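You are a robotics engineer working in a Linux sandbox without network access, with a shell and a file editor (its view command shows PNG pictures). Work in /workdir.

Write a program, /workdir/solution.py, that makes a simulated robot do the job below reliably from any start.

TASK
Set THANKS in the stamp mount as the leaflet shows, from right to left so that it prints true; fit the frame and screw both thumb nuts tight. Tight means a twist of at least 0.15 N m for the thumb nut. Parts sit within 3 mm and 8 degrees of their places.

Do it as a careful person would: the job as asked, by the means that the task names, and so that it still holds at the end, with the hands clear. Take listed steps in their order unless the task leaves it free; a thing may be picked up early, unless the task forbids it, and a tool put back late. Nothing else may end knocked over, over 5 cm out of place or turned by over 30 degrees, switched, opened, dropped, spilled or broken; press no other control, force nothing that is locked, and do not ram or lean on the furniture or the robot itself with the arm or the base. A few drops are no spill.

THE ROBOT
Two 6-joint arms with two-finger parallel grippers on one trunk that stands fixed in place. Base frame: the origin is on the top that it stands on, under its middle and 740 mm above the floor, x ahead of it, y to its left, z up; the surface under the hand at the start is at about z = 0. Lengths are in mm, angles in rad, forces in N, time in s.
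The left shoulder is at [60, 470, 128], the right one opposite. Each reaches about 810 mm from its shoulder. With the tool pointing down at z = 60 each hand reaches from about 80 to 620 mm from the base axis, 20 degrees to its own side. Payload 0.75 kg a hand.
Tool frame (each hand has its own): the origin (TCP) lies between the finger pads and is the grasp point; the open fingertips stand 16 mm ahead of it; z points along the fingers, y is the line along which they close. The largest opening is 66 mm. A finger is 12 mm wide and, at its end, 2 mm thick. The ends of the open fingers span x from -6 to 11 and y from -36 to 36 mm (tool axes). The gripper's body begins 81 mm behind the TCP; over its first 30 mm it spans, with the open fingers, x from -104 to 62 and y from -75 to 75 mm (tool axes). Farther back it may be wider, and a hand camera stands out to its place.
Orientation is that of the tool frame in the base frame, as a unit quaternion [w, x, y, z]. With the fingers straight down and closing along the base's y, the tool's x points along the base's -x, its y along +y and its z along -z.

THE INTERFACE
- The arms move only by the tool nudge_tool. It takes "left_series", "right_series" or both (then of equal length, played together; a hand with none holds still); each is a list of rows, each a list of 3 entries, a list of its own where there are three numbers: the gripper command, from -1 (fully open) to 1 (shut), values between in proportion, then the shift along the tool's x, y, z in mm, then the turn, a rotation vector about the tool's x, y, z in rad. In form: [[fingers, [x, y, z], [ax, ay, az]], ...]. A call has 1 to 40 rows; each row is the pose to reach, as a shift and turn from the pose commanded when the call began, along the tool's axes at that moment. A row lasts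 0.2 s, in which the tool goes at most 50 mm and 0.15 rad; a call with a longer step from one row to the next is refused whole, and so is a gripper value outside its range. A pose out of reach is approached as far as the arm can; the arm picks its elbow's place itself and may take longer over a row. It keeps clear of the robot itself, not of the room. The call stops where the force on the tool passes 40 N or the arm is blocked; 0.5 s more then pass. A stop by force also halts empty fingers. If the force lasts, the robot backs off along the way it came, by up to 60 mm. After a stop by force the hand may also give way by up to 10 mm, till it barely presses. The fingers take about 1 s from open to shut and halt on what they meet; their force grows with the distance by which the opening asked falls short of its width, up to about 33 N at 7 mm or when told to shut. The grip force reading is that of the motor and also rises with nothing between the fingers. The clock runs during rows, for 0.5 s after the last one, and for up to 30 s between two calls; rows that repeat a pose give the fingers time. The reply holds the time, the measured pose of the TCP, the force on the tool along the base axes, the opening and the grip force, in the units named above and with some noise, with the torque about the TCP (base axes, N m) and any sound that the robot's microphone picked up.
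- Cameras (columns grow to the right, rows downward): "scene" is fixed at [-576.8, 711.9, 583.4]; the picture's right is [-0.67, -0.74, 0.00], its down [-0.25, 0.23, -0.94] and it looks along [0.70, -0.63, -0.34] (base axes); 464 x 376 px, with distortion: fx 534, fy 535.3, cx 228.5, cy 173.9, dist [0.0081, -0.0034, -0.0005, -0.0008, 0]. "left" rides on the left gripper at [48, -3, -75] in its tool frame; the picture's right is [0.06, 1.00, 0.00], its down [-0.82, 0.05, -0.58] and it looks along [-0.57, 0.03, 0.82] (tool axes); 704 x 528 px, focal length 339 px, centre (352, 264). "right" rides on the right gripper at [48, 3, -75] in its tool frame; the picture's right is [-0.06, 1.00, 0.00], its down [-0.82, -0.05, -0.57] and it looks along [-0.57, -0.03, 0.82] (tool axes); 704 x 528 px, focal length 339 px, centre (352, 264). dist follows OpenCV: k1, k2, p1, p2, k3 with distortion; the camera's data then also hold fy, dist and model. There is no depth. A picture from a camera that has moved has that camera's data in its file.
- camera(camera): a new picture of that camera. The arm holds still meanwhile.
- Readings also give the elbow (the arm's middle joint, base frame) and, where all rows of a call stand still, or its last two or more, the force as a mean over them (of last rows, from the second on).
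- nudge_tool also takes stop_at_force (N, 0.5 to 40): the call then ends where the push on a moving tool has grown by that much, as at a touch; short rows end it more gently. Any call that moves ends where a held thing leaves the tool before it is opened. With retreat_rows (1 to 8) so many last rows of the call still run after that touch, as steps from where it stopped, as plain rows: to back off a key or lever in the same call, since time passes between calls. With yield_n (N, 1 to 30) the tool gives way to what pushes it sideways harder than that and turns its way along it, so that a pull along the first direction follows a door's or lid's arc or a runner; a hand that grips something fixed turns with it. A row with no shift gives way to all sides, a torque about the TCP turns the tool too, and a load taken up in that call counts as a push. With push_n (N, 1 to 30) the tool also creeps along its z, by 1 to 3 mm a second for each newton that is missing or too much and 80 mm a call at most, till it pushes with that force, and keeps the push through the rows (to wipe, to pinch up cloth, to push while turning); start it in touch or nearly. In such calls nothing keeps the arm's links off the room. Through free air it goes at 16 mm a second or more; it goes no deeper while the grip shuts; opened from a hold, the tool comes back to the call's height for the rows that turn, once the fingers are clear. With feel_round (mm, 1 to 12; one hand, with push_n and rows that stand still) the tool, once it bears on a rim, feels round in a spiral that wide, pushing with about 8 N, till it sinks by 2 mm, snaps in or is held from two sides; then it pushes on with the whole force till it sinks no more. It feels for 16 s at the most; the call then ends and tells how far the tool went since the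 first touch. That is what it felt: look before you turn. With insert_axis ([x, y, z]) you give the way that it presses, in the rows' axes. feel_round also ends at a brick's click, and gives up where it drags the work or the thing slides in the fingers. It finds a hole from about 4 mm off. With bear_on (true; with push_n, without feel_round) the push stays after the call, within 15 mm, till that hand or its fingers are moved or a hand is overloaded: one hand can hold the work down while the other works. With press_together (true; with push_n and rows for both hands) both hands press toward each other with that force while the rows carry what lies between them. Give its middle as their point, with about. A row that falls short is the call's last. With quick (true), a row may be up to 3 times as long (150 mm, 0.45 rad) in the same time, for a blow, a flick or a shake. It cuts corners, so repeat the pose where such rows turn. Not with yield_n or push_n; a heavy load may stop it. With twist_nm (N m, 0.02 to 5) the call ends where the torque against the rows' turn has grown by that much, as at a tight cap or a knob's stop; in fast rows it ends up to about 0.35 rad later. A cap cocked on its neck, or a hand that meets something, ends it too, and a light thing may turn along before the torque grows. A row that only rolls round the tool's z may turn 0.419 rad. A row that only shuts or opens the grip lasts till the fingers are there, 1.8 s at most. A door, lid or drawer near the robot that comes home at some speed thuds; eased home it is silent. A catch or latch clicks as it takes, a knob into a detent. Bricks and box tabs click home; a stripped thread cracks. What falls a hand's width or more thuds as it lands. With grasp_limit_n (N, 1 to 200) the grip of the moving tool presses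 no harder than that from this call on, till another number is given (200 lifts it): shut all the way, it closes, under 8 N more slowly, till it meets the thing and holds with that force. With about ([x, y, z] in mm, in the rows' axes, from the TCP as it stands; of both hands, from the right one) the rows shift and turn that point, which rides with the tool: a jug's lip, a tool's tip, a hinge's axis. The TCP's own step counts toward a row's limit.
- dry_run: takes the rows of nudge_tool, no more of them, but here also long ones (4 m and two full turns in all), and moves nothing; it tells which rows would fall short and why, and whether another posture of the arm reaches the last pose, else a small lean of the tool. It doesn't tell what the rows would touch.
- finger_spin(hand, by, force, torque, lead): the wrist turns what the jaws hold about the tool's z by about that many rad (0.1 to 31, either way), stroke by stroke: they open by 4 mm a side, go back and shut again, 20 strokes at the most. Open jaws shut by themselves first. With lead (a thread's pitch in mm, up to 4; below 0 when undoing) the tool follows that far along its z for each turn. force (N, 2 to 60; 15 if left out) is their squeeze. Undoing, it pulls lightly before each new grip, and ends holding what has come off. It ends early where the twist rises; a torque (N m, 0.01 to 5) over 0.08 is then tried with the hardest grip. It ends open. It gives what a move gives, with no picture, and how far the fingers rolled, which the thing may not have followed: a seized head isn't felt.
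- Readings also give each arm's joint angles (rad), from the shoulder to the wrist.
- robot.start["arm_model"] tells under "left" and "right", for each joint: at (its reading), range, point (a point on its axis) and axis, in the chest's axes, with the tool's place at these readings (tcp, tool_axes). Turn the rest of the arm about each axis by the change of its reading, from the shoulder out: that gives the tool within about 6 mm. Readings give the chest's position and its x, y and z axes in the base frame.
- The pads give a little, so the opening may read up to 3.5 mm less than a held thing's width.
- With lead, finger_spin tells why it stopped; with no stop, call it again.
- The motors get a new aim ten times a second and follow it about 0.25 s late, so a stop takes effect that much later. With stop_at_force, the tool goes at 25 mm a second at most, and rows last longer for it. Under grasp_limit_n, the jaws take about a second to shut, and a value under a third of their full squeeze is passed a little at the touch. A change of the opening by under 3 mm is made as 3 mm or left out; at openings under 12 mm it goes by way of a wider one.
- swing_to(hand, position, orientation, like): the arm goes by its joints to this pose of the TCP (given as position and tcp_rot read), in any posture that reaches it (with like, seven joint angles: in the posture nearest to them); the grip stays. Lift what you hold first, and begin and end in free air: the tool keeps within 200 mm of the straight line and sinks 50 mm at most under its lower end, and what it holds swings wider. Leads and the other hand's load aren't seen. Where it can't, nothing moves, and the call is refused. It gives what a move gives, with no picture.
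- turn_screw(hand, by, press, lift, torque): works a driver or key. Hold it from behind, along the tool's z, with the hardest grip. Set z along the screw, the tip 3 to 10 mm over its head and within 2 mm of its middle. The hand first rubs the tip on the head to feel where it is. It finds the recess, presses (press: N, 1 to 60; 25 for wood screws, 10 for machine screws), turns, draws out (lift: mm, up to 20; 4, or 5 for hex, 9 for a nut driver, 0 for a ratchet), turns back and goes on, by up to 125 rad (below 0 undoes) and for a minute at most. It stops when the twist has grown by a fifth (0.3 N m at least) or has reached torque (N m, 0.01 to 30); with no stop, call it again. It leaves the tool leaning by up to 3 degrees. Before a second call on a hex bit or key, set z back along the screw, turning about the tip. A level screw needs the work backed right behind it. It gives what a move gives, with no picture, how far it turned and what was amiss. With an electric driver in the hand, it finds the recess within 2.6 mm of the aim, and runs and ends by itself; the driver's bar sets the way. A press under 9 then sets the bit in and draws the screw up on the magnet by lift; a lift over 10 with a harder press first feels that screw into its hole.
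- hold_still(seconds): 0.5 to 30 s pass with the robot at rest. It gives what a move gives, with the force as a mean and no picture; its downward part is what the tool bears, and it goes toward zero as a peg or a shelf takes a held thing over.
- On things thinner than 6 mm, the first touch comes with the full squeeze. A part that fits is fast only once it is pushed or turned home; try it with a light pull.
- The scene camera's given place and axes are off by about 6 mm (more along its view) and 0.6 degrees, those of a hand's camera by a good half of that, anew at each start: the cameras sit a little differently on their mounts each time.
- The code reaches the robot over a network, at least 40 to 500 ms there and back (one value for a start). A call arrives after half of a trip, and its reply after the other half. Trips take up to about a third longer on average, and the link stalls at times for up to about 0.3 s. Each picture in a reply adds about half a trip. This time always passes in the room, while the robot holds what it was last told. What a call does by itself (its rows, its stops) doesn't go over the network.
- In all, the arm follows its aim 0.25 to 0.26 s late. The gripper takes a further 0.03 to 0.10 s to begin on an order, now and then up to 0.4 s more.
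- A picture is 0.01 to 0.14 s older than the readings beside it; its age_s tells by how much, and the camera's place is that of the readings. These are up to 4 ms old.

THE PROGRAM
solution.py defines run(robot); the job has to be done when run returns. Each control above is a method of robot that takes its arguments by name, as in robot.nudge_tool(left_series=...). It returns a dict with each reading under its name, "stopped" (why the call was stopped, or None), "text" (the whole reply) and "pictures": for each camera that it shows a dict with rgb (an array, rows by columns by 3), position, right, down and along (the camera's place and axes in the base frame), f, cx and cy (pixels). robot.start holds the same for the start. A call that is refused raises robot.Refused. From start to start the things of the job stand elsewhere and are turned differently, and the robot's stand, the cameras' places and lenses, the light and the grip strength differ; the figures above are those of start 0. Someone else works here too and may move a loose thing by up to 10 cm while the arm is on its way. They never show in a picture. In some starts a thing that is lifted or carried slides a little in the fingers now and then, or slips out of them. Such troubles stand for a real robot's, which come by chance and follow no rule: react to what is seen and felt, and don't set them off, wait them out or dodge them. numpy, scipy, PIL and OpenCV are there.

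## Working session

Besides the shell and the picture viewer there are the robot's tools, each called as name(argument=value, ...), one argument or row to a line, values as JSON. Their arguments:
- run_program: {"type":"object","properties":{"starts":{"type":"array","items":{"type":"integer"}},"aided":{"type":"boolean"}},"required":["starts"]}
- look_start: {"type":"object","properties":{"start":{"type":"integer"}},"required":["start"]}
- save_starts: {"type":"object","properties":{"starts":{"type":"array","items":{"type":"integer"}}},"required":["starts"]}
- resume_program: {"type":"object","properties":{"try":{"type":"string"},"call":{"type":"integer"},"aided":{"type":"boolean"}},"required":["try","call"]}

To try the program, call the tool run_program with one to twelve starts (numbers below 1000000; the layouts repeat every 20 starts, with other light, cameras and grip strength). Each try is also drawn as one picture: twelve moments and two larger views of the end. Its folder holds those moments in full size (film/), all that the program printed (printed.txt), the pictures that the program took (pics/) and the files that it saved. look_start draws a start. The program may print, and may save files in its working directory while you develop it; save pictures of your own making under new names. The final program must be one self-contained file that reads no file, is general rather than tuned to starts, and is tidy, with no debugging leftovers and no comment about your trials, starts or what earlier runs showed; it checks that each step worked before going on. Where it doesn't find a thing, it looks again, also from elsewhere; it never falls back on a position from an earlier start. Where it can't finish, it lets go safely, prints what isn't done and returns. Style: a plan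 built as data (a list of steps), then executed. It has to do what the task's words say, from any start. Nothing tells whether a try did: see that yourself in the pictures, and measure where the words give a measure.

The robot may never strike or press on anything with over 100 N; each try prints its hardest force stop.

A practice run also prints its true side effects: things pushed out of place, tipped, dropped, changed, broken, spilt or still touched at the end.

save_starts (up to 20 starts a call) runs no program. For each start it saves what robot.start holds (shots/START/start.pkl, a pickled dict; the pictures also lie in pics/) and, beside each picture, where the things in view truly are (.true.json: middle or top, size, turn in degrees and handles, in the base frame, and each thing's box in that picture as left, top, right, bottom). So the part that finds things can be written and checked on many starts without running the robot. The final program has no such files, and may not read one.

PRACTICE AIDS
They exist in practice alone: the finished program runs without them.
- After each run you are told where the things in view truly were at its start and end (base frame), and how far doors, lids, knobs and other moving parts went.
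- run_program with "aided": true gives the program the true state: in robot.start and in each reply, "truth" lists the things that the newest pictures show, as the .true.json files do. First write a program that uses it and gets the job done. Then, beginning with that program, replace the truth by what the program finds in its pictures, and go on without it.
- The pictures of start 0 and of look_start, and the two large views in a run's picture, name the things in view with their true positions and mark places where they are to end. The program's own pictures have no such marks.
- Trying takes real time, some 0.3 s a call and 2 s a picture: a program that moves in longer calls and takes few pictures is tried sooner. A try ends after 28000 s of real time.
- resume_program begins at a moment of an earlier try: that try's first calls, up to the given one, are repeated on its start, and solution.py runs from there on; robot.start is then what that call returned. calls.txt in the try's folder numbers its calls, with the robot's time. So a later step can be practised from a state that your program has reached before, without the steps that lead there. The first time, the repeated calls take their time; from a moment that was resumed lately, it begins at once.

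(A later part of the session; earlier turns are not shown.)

View /workdir/runs/040_start702/film.png

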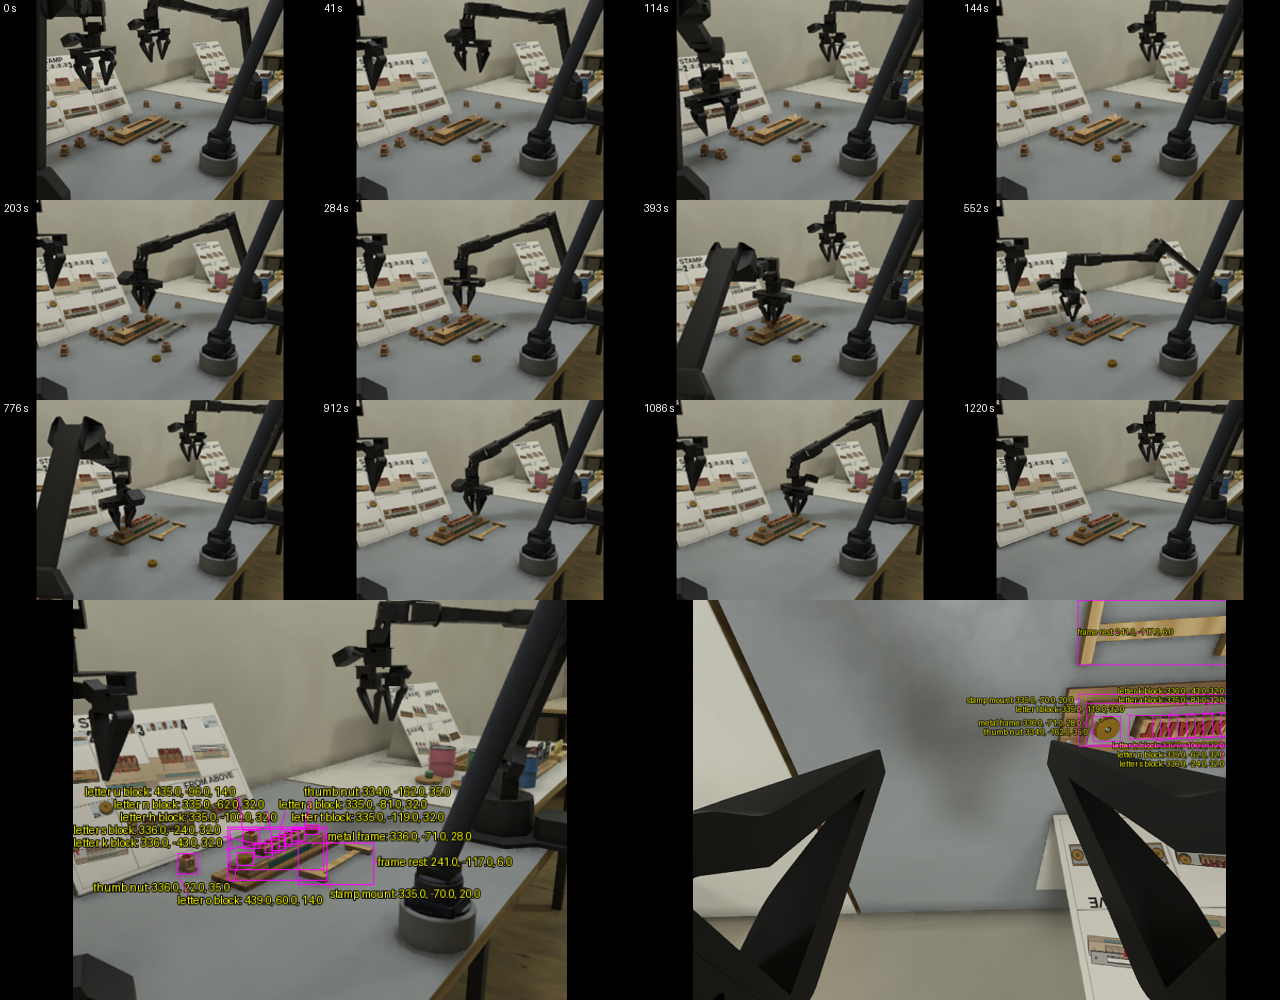

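```bash
cd /workdir; cmp solution.py /tmp/final_040.py && echo same; ls runs/040_start709 runs/040_start709/film | head -30; grep -n "left the tool" -B3 -A3 runs/040_start702/calls.txt | cut -c1-200 | head
```

```text
same
runs/040_start709:
calls.txt
film
film.png
pics
printed.txt
solution.py

runs/040_start709/film:
00_0s.png
01_34s.png
02_81s.png
03_106s.png
04_149s.png
05_214s.png
06_304s.png
07_439s.png
08_618s.png
09_723s.png
10_858s.png
11_996s.png
```

run_program(
  starts=[712,713,714,715,716,717,718,719],
)

```text
start 712: the program ran to its end; ended at 1025 s after 450 calls; force stops 0; side effects: none; picture: runs/041_start712/film.png
truly, at the start (base frame, mm): letter t block middle [359.0, 3.0, 14.0], turned 98.0 degrees; letter h block middle [388.0, 51.0, 14.0], turned -136.0 degrees; letter a block middle [439.0, 82.0, 14.0], turned 141.0 degrees; letter n block middle [245.0, -367.0, 14.0], turned -62.0 degrees; letter k block middle [387.0, -99.0, 14.0], turned -149.0 degrees; letter s block middle [403.0, -328.0, 14.0], turned -74.0 degrees; metal frame middle [153.0, -144.0, 14.0], turned -115.0 degrees; thumb nut middle [272.0, 53.0, 6.0], turned 164.0 degrees; thumb nut middle [335.0, -436.0, 6.0], turned 108.0 degrees; letter o block middle [389.0, -40.0, 14.0], turned -94.0 degrees; stamp mount middle [285.0, -170.0, 20.0], turned -90.0 degrees; letter u block middle [385.0, -196.0, 14.0], turned -87.0 degrees; frame rest middle [153.0, -144.0, 6.0], turned -115.0 degrees; yellow ribbon spool middle [392.0, 336.0, 42.0], turned 0.0 degrees; leaflet middle [575.0, -215.0, 133.0], turned -88.0 degrees; wooden rod middle [188.0, 336.0, 20.0], turned 90.0 degrees
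truly, at the end (base frame, mm): letter t block middle [285.0, -218.0, 32.0], turned -90.0 degrees; letter h block middle [285.0, -199.0, 32.0], turned -90.0 degrees; letter a block middle [286.0, -180.0, 32.0], turned -90.0 degrees; letter n block middle [285.0, -161.0, 32.0], turned 90.0 degrees; letter k block middle [286.0, -142.0, 32.0], turned -90.0 degrees; letter s block middle [285.0, -123.0, 32.0], turned -90.0 degrees; metal frame middle [286.0, -170.0, 28.0], turned 90.0 degrees; thumb nut middle [285.0, -261.0, 35.0], turned -125.0 degrees; thumb nut middle [286.0, -77.0, 35.0], turned -179.0 degrees; yellow ribbon spool middle [392.0, 336.0, 42.0], turned 0.0 degrees; wooden rod middle [188.0, 336.0, 20.0], turned 90.0 degrees; rod rest middle [188.0, 333.0, 11.0], turned -90.0 degrees; dispenser cradle middle [285.0, 440.0, 29.0], turned -90.0 degrees; spool rest middle [392.0, 440.0, 18.0], turned -90.0 degrees; stamp mount middle [286.0, -169.0, 20.0], turned -90.0 degrees; letter u block middle [385.0, -196.0, 14.0], turned -87.0 degrees
The first nut is tight: the wrist read 0.32 and 0.30 N m.
The second nut is tight: the wrist read 0.31 and 0.36 N m.
THANKS is set, the frame is on and both nuts are tight.

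start 713: the program ran to its end; ended at 975 s after 480 calls; force stops 0; side effects: none; picture: runs/041_start713/film.png
truly, at the start (base frame, mm): letter t block middle [420.0, 134.0, 14.0], turned 73.0 degrees; letter h block middle [385.0, 92.0, 14.0], turned -90.0 degrees; letter a block middle [232.0, 166.0, 14.0], turned 159.0 degrees; letter n block middle [236.0, -322.0, 14.0], turned -7.0 degrees; letter k block middle [114.0, -6.0, 14.0], turned 34.0 degrees; letter s block middle [431.0, -293.0, 14.0], turned 66.0 degrees; metal frame middle [230.0, -92.0, 14.0], turned -96.0 degrees; thumb nut middle [264.0, 84.0, 6.0], turned 71.0 degrees; thumb nut middle [360.0, -376.0, 6.0], turned 104.0 degrees; letter o block middle [439.0, 60.0, 14.0], turned -94.0 degrees; stamp mount middle [335.0, -70.0, 20.0], turned -90.0 degrees; frame rest middle [230.0, -92.0, 6.0], turned -96.0 degrees; letter u block middle [435.0, -96.0, 14.0], turned -87.0 degrees; leaflet middle [580.0, -72.0, 133.0], turned -90.0 degrees; wooden rod middle [238.0, 436.0, 20.0], turned 90.0 degrees; yellow ribbon spool middle [442.0, 436.0, 42.0], turned 0.0 degrees
truly, at the end (base frame, mm): letter t block middle [336.0, -118.0, 32.0], turned -90.0 degrees; letter h block middle [336.0, -99.0, 32.0], turned -90.0 degrees; letter a block middle [336.0, -80.0, 32.0], turned -90.0 degrees; letter n block middle [336.0, -61.0, 32.0], turned -90.0 degrees; letter k block middle [336.0, -42.0, 32.0], turned -90.0 degrees; letter s block middle [336.0, -24.0, 32.0], turned -90.0 degrees; metal frame middle [335.0, -69.0, 28.0], turned 90.0 degrees; thumb nut middle [335.0, -162.0, 35.0], turned 140.0 degrees; thumb nut middle [336.0, 22.0, 35.0], turned 177.0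 degrees; wooden rod middle [238.0, 436.0, 20.0], turned 90.0 degrees; frame rest middle [230.0, -92.0, 6.0], turned -96.0 degrees; stamp mount middle [336.0, -70.0, 20.0], turned -90.0 degrees; letter u block middle [435.0, -96.0, 14.0], turned -87.0 degrees; letter o block middle [439.0, 60.0, 14.0], turned -94.0 degrees; leaflet middle [580.0, -72.0, 133.0], turned -90.0 degrees
The first nut is tight: the wrist read 0.32 and 0.36 N m.
The second nut is tight: the wrist read 0.23 and 0.34 N m.
THANKS is set, the frame is on and both nuts are tight.

start 714: the program ran to its end; ended at 1752 s after 678 calls; force stops 0; side effects: none; picture: runs/041_start714/film.png
truly, at the start (base frame, mm): letter t block middle [294.0, 119.0, 14.0], turned 31.0 degrees; letter h block middle [199.0, -342.0, 14.0], turned -161.0 degrees; letter a block middle [442.0, -22.0, 14.0], turned -178.0 degrees; letter n block middle [159.0, -193.0, 14.0], turned 60.0 degrees; letter k block middle [336.0, -304.0, 14.0], turned -124.0 degrees; letter s block middle [392.0, -117.0, 14.0], turned -8.0 degrees; metal frame middle [228.0, -139.0, 14.0], turned -89.0 degrees; thumb nut middle [152.0, -62.0, 6.0], turned -110.0 degrees; thumb nut middle [426.0, -261.0, 6.0], turned 3.0 degrees; letter o block middle [439.0, 60.0, 14.0], turned -94.0 degrees; stamp mount middle [335.0, -70.0, 20.0], turned -90.0 degrees; letter u block middle [435.0, -96.0, 14.0], turned -87.0 degrees; frame rest middle [228.0, -139.0, 6.0], turned -89.0 degrees; leaflet middle [601.0, -120.0, 133.0], turned -87.0 degrees
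truly, at the end (base frame, mm): letter t block middle [335.0, -118.0, 32.0], turned -91.0 degrees; letter h block middle [335.0, -99.0, 32.0], turned -91.0 degrees; letter a block middle [335.0, -80.0, 32.0], turned -90.0 degrees; letter n block middle [335.0, -61.0, 32.0], turned -90.0 degrees; letter k block middle [335.0, -42.0, 32.0], turned -90.0 degrees; letter s block middle [335.0, -23.0, 32.0], turned -90.0 degrees; metal frame middle [334.0, -69.0, 28.0], turned 90.0 degrees; thumb nut middle [334.0, -162.0, 35.0], turned -40.0 degrees; thumb nut middle [336.0, 22.0, 35.0], turned -29.0 degrees; frame rest middle [228.0, -139.0, 6.0], turned -89.0 degrees; stamp mount middle [335.0, -70.0, 20.0], turned -91.0 degrees; letter u block middle [435.0, -96.0, 14.0], turned -87.0 degrees; letter o block middle [439.0, 60.0, 14.0], turned -94.0 degrees; leaflet middle [601.0, -120.0, 133.0], turned -87.0 degrees
fit first nut: the right hand did not get through its move: stopped in row 7 (right hand): the held thing left the tool; the commanded pose is now the measured one
tighten first nut: first nut turns freely at its seat, and is to be turned over
The first nut is tight: the wrist read 0.30 and 0.30 N m.
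The second nut is tight: the wrist read 0.30 and 0.33 N m.
THANKS is set, the frame is on and both nuts are tight.

start 715: the program ran to its end; ended at 1126 s after 465 calls; force stops 0; side effects: none; picture: runs/041_start715/film.png
truly, at the start (base frame, mm): letter t block middle [381.0, 105.0, 14.0], turned 65.0 degrees; letter h block middle [253.0, -341.0, 14.0], turned -3.0 degrees; letter a block middle [229.0, 149.0, 14.0], turned 92.0 degrees; letter n block middle [411.0, -353.0, 14.0], turned 130.0 degrees; letter k block middle [438.0, -134.0, 14.0], turned -46.0 degrees; letter s block middle [104.0, -158.0, 14.0], turned -177.0 degrees; metal frame middle [164.0, -62.0, 14.0], turned -88.0 degrees; thumb nut middle [304.0, -315.0, 6.0], turned -100.0 degrees; thumb nut middle [177.0, -247.0, 6.0], turned -67.0 degrees; letter o block middle [389.0, 10.0, 14.0], turned -94.0 degrees; stamp mount middle [285.0, -120.0, 20.0], turned -90.0 degrees; letter u block middle [385.0, -146.0, 14.0], turned -87.0 degrees; frame rest middle [164.0, -62.0, 6.0], turned -88.0 degrees; leaflet middle [584.0, -239.0, 133.0], turned -89.0 degrees; yellow ribbon spool middle [392.0, 386.0, 42.0], turned 0.0 degrees; wooden rod middle [188.0, 386.0, 20.0], turned 90.0 degrees
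truly, at the end (base frame, mm): letter t block middle [286.0, -168.0, 32.0], turned -90.0 degrees; letter h block middle [286.0, -149.0, 32.0], turned -90.0 degrees; letter a block middle [285.0, -130.0, 32.0], turned -90.0 degrees; letter n block middle [285.0, -111.0, 32.0], turned -90.0 degrees; letter k block middle [285.0, -92.0, 32.0], turned -90.0 degrees; letter s block middle [285.0, -73.0, 32.0], turned -90.0 degrees; metal frame middle [286.0, -120.0, 28.0], turned 90.0 degrees; thumb nut middle [286.0, -28.0, 35.0], turned -29.0 degrees; thumb nut middle [286.0, -212.0, 35.0], turned 4.0 degrees; wooden rod middle [188.0, 386.0, 20.0], turned 90.0 degrees; red ribbon spool middle [392.0, 438.0, 42.0], turned 0.0 degrees; rod rest middle [188.0, 383.0, 11.0], turned -90.0 degrees; dispenser cradle middle [285.0, 490.0, 29.0], turned -90.0 degrees; stamp mount middle [286.0, -120.0, 20.0], turned -90.0 degrees; letter u block middle [385.0, -146.0, 14.0], turned -87.0 degrees; leaflet middle [584.0, -239.0, 133.0], turned -89.0 degrees
The first nut is tight: the wrist read 0.32 and 0.33 N m.
The second nut is tight: the wrist read 0.32 and 0.34 N m.
THANKS is set, the frame is on and both nuts are tight.

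start 716: the program ran to its end; ended at 1135 s after 478 calls; force stops 0; side effects: none; picture: runs/041_start716/film.png
truly, at the start (base frame, mm): letter t block middle [463.0, -171.0, 14.0], turned 170.0 degrees; letter h block middle [375.0, -361.0, 14.0], turned 168.0 degrees; letter a block middle [337.0, 255.0, 14.0], turned 10.0 degrees; letter n block middle [137.0, -202.0, 14.0], turned -120.0 degrees; letter k block middle [397.0, 133.0, 14.0], turned -13.0 degrees; letter s block middle [261.0, -241.0, 14.0], turned 61.0 degrees; metal frame middle [237.0, -9.0, 14.0], turned -87.0 degrees; thumb nut middle [459.0, 131.0, 6.0], turned 160.0 degrees; thumb nut middle [279.0, -306.0, 6.0], turned 43.0 degrees; letter o block middle [439.0, 60.0, 14.0], turned -94.0 degrees; frame rest middle [237.0, -9.0, 6.0], turned -87.0 degrees; stamp mount middle [335.0, -70.0, 20.0], turned -90.0 degrees; letter u block middle [435.0, -96.0, 14.0], turned -87.0 degrees; leaflet middle [631.0, -37.0, 133.0], turned -89.0 degrees; wooden rod middle [238.0, 436.0, 20.0], turned 90.0 degrees; yellow ribbon spool middle [442.0, 436.0, 42.0], turned 0.0 degrees
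truly, at the end (base frame, mm): letter t block middle [335.0, -118.0, 32.0], turned -90.0 degrees; letter h block middle [335.0, -99.0, 32.0], turned -90.0 degrees; letter a block middle [336.0, -80.0, 32.0], turned -90.0 degrees; letter n block middle [336.0, -62.0, 32.0], turned 90.0 degrees; letter k block middle [336.0, -43.0, 32.0], turned -90.0 degrees; letter s block middle [336.0, -24.0, 32.0], turned -90.0 degrees; metal frame middle [335.0, -71.0, 28.0], turned 90.0 degrees; thumb nut middle [335.0, -162.0, 35.0], turned -136.0 degrees; thumb nut middle [336.0, 22.0, 35.0], turned 117.0 degrees; wooden rod middle [238.0, 436.0, 20.0], turned 90.0 degrees; rod rest middle [238.0, 433.0, 11.0], turned -90.0 degrees; yellow ribbon spool middle [442.0, 436.0, 42.0], turned 0.0 degrees; red ribbon spool middle [442.0, 488.0, 42.0], turned 0.0 degrees; dispenser cradle middle [335.0, 540.0, 29.0], turned -90.0 degrees; blue ribbon spool middle [442.0, 540.0, 42.0], turned 0.0 degrees; stamp mount middle [335.0, -70.0, 20.0], turned -90.0 degrees
The first nut is tight: the wrist read 0.33 and 0.34 N m.
fit second nut: the right hand did not get through its move: stopped in row 7 (right hand): the held thing left the tool; the commanded pose is now the measured one
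fit second nut: the right hand did not get through its move: stopped in row 6 (right hand): the held thing left the tool; the commanded pose is now the measured one
fit second nut: the right hand did not get through its move: stopped in row 7 (right hand): the held thing left the tool; the commanded pose is now the measured one
The second nut is tight: the wrist read 0.32 and 0.30 N m.
THANKS is set, the frame is on and both nuts are tight.

start 717: the program ran to its end; ended at 984 s after 435 calls; force stops 0; side effects: none; picture: runs/041_start717/film.png
truly, at the start (base frame, mm): letter t block middle [273.0, 40.0, 14.0], turned -69.0 degrees; letter h block middle [438.0, -145.0, 14.0], turned 23.0 degrees; letter a block middle [411.0, -252.0, 14.0], turned -2.0 degrees; letter n block middle [165.0, -185.0, 14.0], turned -30.0 degrees; letter k block middle [351.0, -336.0, 14.0], turned -98.0 degrees; letter s block middle [433.0, -88.0, 14.0], turned 114.0 degrees; metal frame middle [245.0, -132.0, 14.0], turned -88.0 degrees; thumb nut middle [411.0, 28.0, 6.0], turned -103.0 degrees; thumb nut middle [458.0, -302.0, 6.0], turned 23.0 degrees; green ribbon spool middle [442.0, 492.0, 42.0], turned 0.0 degrees; blue ribbon spool middle [442.0, 440.0, 42.0], turned 0.0 degrees; orange ribbon spool middle [442.0, 544.0, 42.0], turned 0.0 degrees; red ribbon spool middle [442.0, 388.0, 42.0], turned 0.0 degrees; dispenser cradle middle [335.0, 440.0, 29.0], turned -90.0 degrees; spool rest middle [442.0, 440.0, 18.0], turned -90.0 degrees; yellow ribbon spool middle [442.0, 336.0, 42.0], turned 0.0 degrees
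truly, at the end (base frame, mm): letter t block middle [336.0, -217.0, 32.0], turned -90.0 degrees; letter h block middle [336.0, -198.0, 32.0], turned -90.0 degrees; letter a block middle [336.0, -179.0, 32.0], turned -90.0 degrees; letter n block middle [336.0, -161.0, 32.0], turned -90.0 degrees; letter k block middle [336.0, -142.0, 32.0], turned -90.0 degrees; letter s block middle [336.0, -123.0, 32.0], turned -90.0 degrees; metal frame middle [336.0, -169.0, 28.0], turned 90.0 degrees; thumb nut middle [336.0, -261.0, 35.0], turned -32.0 degrees; thumb nut middle [336.0, -77.0, 35.0], turned -53.0 degrees; wooden rod middle [238.0, 336.0, 20.0], turned 90.0 degrees; rod rest middle [238.0, 333.0, 11.0], turned -90.0 degrees; dispenser cradle middle [335.0, 440.0, 29.0], turned -90.0 degrees; yellow ribbon spool middle [442.0, 336.0, 42.0], turned 0.0 degrees; red ribbon spool middle [442.0, 388.0, 42.0], turned 0.0 degrees; stamp mount middle [336.0, -169.0, 20.0], turned -90.0 degrees; blue ribbon spool middle [442.0, 440.0, 42.0], turned 0.0 degrees
The first nut is tight: the wrist read 0.31 and 0.34 N m.
The second nut is tight: the wrist read 0.34 and 0.33 N m.
THANKS is set, the frame is on and both nuts are tight.

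start 718: the program ran to its end; ended at 1109 s after 474 calls; force stops 0; side effects: none; picture: runs/041_start718/film.png
truly, at the start (base frame, mm): letter t block middle [420.0, -247.0, 14.0], turned -78.0 degrees; letter h block middle [364.0, -392.0, 14.0], turned 56.0 degrees; letter a block middle [469.0, 194.0, 14.0], turned 176.0 degrees; letter n block middle [185.0, -123.0, 14.0], turned -95.0 degrees; letter k block middle [263.0, 139.0, 14.0], turned 140.0 degrees; letter s block middle [444.0, -145.0, 14.0], turned 43.0 degrees; metal frame middle [245.0, -73.0, 14.0], turned -91.0 degrees; thumb nut middle [351.0, 113.0, 6.0], turned 6.0 degrees; thumb nut middle [268.0, -240.0, 6.0], turned -78.0 degrees; letter o block middle [439.0, 60.0, 14.0], turned -94.0 degrees; letter u block middle [435.0, -96.0, 14.0], turned -87.0 degrees; stamp mount middle [335.0, -70.0, 20.0], turned -90.0 degrees; frame rest middle [245.0, -73.0, 6.0], turned -91.0 degrees; leaflet middle [612.0, -46.0, 133.0], turned -91.0 degrees; yellow ribbon spool middle [442.0, 436.0, 42.0], turned 0.0 degrees; rod rest middle [238.0, 433.0, 11.0], turned -90.0 degrees
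truly, at the end (base frame, mm): letter t block middle [335.0, -118.0, 32.0], turned -90.0 degrees; letter h block middle [335.0, -99.0, 32.0], turned -91.0 degrees; letter a block middle [335.0, -80.0, 32.0], turned -90.0 degrees; letter n block middle [335.0, -61.0, 32.0], turned 90.0 degrees; letter k block middle [335.0, -42.0, 32.0], turned -90.0 degrees; letter s block middle [335.0, -23.0, 32.0], turned -90.0 degrees; metal frame middle [335.0, -70.0, 28.0], turned 90.0 degrees; thumb nut middle [336.0, 22.0, 35.0], turned -98.0 degrees; thumb nut middle [334.0, -162.0, 35.0], turned -7.0 degrees; frame rest middle [245.0, -73.0, 6.0], turned -91.0 degrees; stamp mount middle [335.0, -70.0, 20.0], turned -91.0 degrees; letter u block middle [435.0, -96.0, 14.0], turned -87.0 degrees; letter o block middle [439.0, 60.0, 14.0], turned -94.0 degrees
The first nut is tight: the wrist read 0.31 and 0.34 N m.
The second nut is tight: the wrist read 0.31 and 0.31 N m.
THANKS is set, the frame is on and both nuts are tight.

start 719: the program ran to its end; ended at 906 s after 447 calls; force stops 0; side effects: none; picture: runs/041_start719/film.png
truly, at the start (base frame, mm): letter t block middle [443.0, -202.0, 14.0], turned 130.0 degrees; letter h block middle [428.0, -301.0, 14.0], turned 125.0 degrees; letter a block middle [354.0, 187.0, 14.0], turned -52.0 degrees; letter n block middle [162.0, -241.0, 14.0], turned 7.0 degrees; letter k block middle [363.0, 121.0, 14.0], turned 15.0 degrees; letter s block middle [457.0, -33.0, 14.0], turned 32.0 degrees; metal frame middle [231.0, -67.0, 14.0], turned -93.0 degrees; thumb nut middle [142.0, -123.0, 6.0], turned -138.0 degrees; thumb nut middle [328.0, -314.0, 6.0], turned 79.0 degrees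; letter o block middle [439.0, 60.0, 14.0], turned -94.0 degrees; stamp mount middle [335.0, -70.0, 20.0], turned -90.0 degrees; frame rest middle [231.0, -67.0, 6.0], turned -93.0 degrees; letter u block middle [435.0, -96.0, 14.0], turned -87.0 degrees; leaflet middle [606.0, -100.0, 133.0], turned -91.0 degrees; wooden rod middle [238.0, 436.0, 20.0], turned 90.0 degrees; yellow ribbon spool middle [442.0, 436.0, 42.0], turned 0.0 degrees
truly, at the end (base frame, mm): letter t block middle [334.0, -118.0, 32.0], turned -91.0 degrees; letter h block middle [335.0, -99.0, 32.0], turned 89.0 degrees; letter a block middle [334.0, -80.0, 32.0], turned -91.0 degrees; letter n block middle [335.0, -61.0, 32.0], turned -91.0 degrees; letter k block middle [335.0, -42.0, 32.0], turned -90.0 degrees; letter s block middle [335.0, -24.0, 32.0], turned -91.0 degrees; metal frame middle [335.0, -69.0, 28.0], turned 90.0 degrees; thumb nut middle [334.0, -162.0, 35.0], turned -68.0 degrees; thumb nut middle [336.0, 22.0, 35.0], turned 152.0 degrees; wooden rod middle [238.0, 436.0, 20.0], turned 90.0 degrees; rod rest middle [238.0, 433.0, 11.0], turned -90.0 degrees; yellow ribbon spool middle [442.0, 436.0, 42.0], turned 0.0 degrees; red ribbon spool middle [442.0, 488.0, 42.0], turned 0.0 degrees; dispenser cradle middle [335.0, 540.0, 29.0], turned -90.0 degrees; blue ribbon spool middle [442.0, 540.0, 42.0], turned 0.0 degrees; spool rest middle [442.0, 540.0, 18.0], turned -90.0 degrees
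The first nut is tight: the wrist read 0.31 and 0.31 N m.
The second nut is tight: the wrist read 0.32 and 0.27 N m.
THANKS is set, the frame is on and both nuts are tight.
```

```bash
cd /workdir; cmp solution.py /tmp/final_040.py && echo identical; wc -l solution.py; python3 -m py_compile solution.py && echo compiles; python3 dev/lint.py; grep -n "open(\|truth\|pickle\|imread\|imwrite\|np.load\|np.save" solution.py; ls -d */ | head -30
```

```text
identical
1754 solution.py
compiles
once: []
attrs never read set()
non-ascii set()
__pycache__/
dev/
pics/
runs/
shots/
src/
start0/
```

```bash
cd /workdir; for f in $(find . -name printed.txt -newer /tmp/final_040.py | sort); do echo "== $f"; cat $f | cut -c1-170 | head -14; done | head -220
```

```text
== ./runs/040_start700/printed.txt
The first nut is tight: the wrist read 0.30 and 0.34 N m.
The second nut is tight: the wrist read 0.31 and 0.33 N m.
THANKS is set, the frame is on and both nuts are tight.
== ./runs/040_start701/printed.txt
The first nut is tight: the wrist read 0.33 and 0.32 N m.
The second nut is tight: the wrist read 0.31 and 0.31 N m.
THANKS is set, the frame is on and both nuts are tight.
== ./runs/040_start702/printed.txt
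fit first nut: the right hand did not get through its move: stopped in row 7 (right hand): the held thing left the tool; the commanded pose is now the measured one
The first nut is tight: the wrist read 0.30 and 0.31 N m.
The second nut is tight: the wrist read 0.33 and 0.36 N m.
THANKS is set, the frame is on and both nuts are tight.
== ./runs/040_start703/printed.txt
The first nut is tight: the wrist read 0.33 and 0.32 N m.
The second nut is tight: the wrist read 0.30 and 0.25 N m.
THANKS is set, the frame is on and both nuts are tight.
== ./runs/040_start704/printed.txt
The first nut is tight: the wrist read 0.32 and 0.33 N m.
The second nut is tight: the wrist read 0.32 and 0.30 N m.
THANKS is set, the frame is on and both nuts are tight.
== ./runs/040_start705/printed.txt
The first nut is tight: the wrist read 0.32 and 0.32 N m.
The second nut is tight: the wrist read 0.33 and 0.26 N m.
THANKS is set, the frame is on and both nuts are tight.
== ./runs/040_start706/printed.txt
The first nut is tight: the wrist read 0.32 and 0.34 N m.
The second nut is tight: the wrist read 0.33 and 0.32 N m.
THANKS is set, the frame is on and both nuts are tight.
== ./runs/040_start707/printed.txt
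The first nut is tight: the wrist read 0.30 and 0.32 N m.
The second nut is tight: the wrist read 0.32 and 0.30 N m.
THANKS is set, the frame is on and both nuts are tight.
== ./runs/040_start708/printed.txt
The first nut is tight: the wrist read 0.32 and 0.34 N m.
The second nut is tight: the wrist read 0.30 and 0.32 N m.
THANKS is set, the frame is on and both nuts are tight.
== ./runs/040_start709/printed.txt
The first nut is tight: the wrist read 0.32 and 0.33 N m.
fit second nut: second nut is not seen down on its stud
The second nut is tight: the wrist read 0.30 and 0.34 N m.
THANKS is set, the frame is on and both nuts are tight.
== ./runs/040_start710/printed.txt
The first nut is tight: the wrist read 0.28 and 0.28 N m.
The second nut is tight: the wrist read 0.30 and 0.28 N m.
THANKS is set, the frame is on and both nuts are tight.
== ./runs/040_start711/printed.txt
The first nut is tight: the wrist read 0.31 and 0.36 N m.
The second nut is tight: the wrist read 0.32 and 0.30 N m.
THANKS is set, the frame is on and both nuts are tight.
== ./runs/041_start712/printed.txt
The first nut is tight: the wrist read 0.32 and 0.30 N m.
The second nut is tight: the wrist read 0.31 and 0.36 N m.
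THANKS is set, the frame is on and both nuts are tight.
== ./runs/041_start713/printed.txt
The first nut is tight: the wrist read 0.32 and 0.36 N m.
The second nut is tight: the wrist read 0.23 and 0.34 N m.
THANKS is set, the frame is on and both nuts are tight.
== ./runs/041_start714/printed.txt
fit first nut: the right hand did not get through its move: stopped in row 7 (right hand): the held thing left the tool; the commanded pose is now the measured one
tighten first nut: first nut turns freely at its seat, and is to be turned over
The first nut is tight: the wrist read 0.30 and 0.30 N m.
The second nut is tight: the wrist read 0.30 and 0.33 N m.
THANKS is set, the frame is on and both nuts are tight.
== ./runs/041_start715/printed.txt
The first nut is tight: the wrist read 0.32 and 0.33 N m.
The second nut is tight: the wrist read 0.32 and 0.34 N m.
THANKS is set, the frame is on and both nuts are tight.
== ./runs/041_start716/printed.txt
The first nut is tight: the wrist read 0.33 and 0.34 N m.
fit second nut: the right hand did not get through its move: stopped in row 7 (right hand): the held thing left the tool; the commanded pose is now the measured one
fit second nut: the right hand did not get through its move: stopped in row 6 (right hand): the held thing left the tool; the commanded pose is now the measured one
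fit second nut: the right hand did not get through its move: stopped in row 7 (right hand): the held thing left the tool; the commanded pose is now the measured one
The second nut is tight: the wrist read 0.32 and 0.30 N m.
THANKS is set, the frame is on and both nuts are tight.
== ./runs/041_start717/printed.txt
The first nut is tight: the wrist read 0.31 and 0.34 N m.
The second nut is tight: the wrist read 0.34 and 0.33 N m.
THANKS is set, the frame is on and both nuts are tight.
== ./runs/041_start718/printed.txt
The first nut is tight: the wrist read 0.31 and 0.34 N m.
The second nut is tight: the wrist read 0.31 and 0.31 N m.
THANKS is set, the frame is on and both nuts are tight.
== ./runs/041_start719/printed.txt
The first nut is tight: the wrist read 0.31 and 0.31 N m.
The second nut is tight: the wrist read 0.32 and 0.27 N m.
THANKS is set, the frame is on and both nuts are tight.
```

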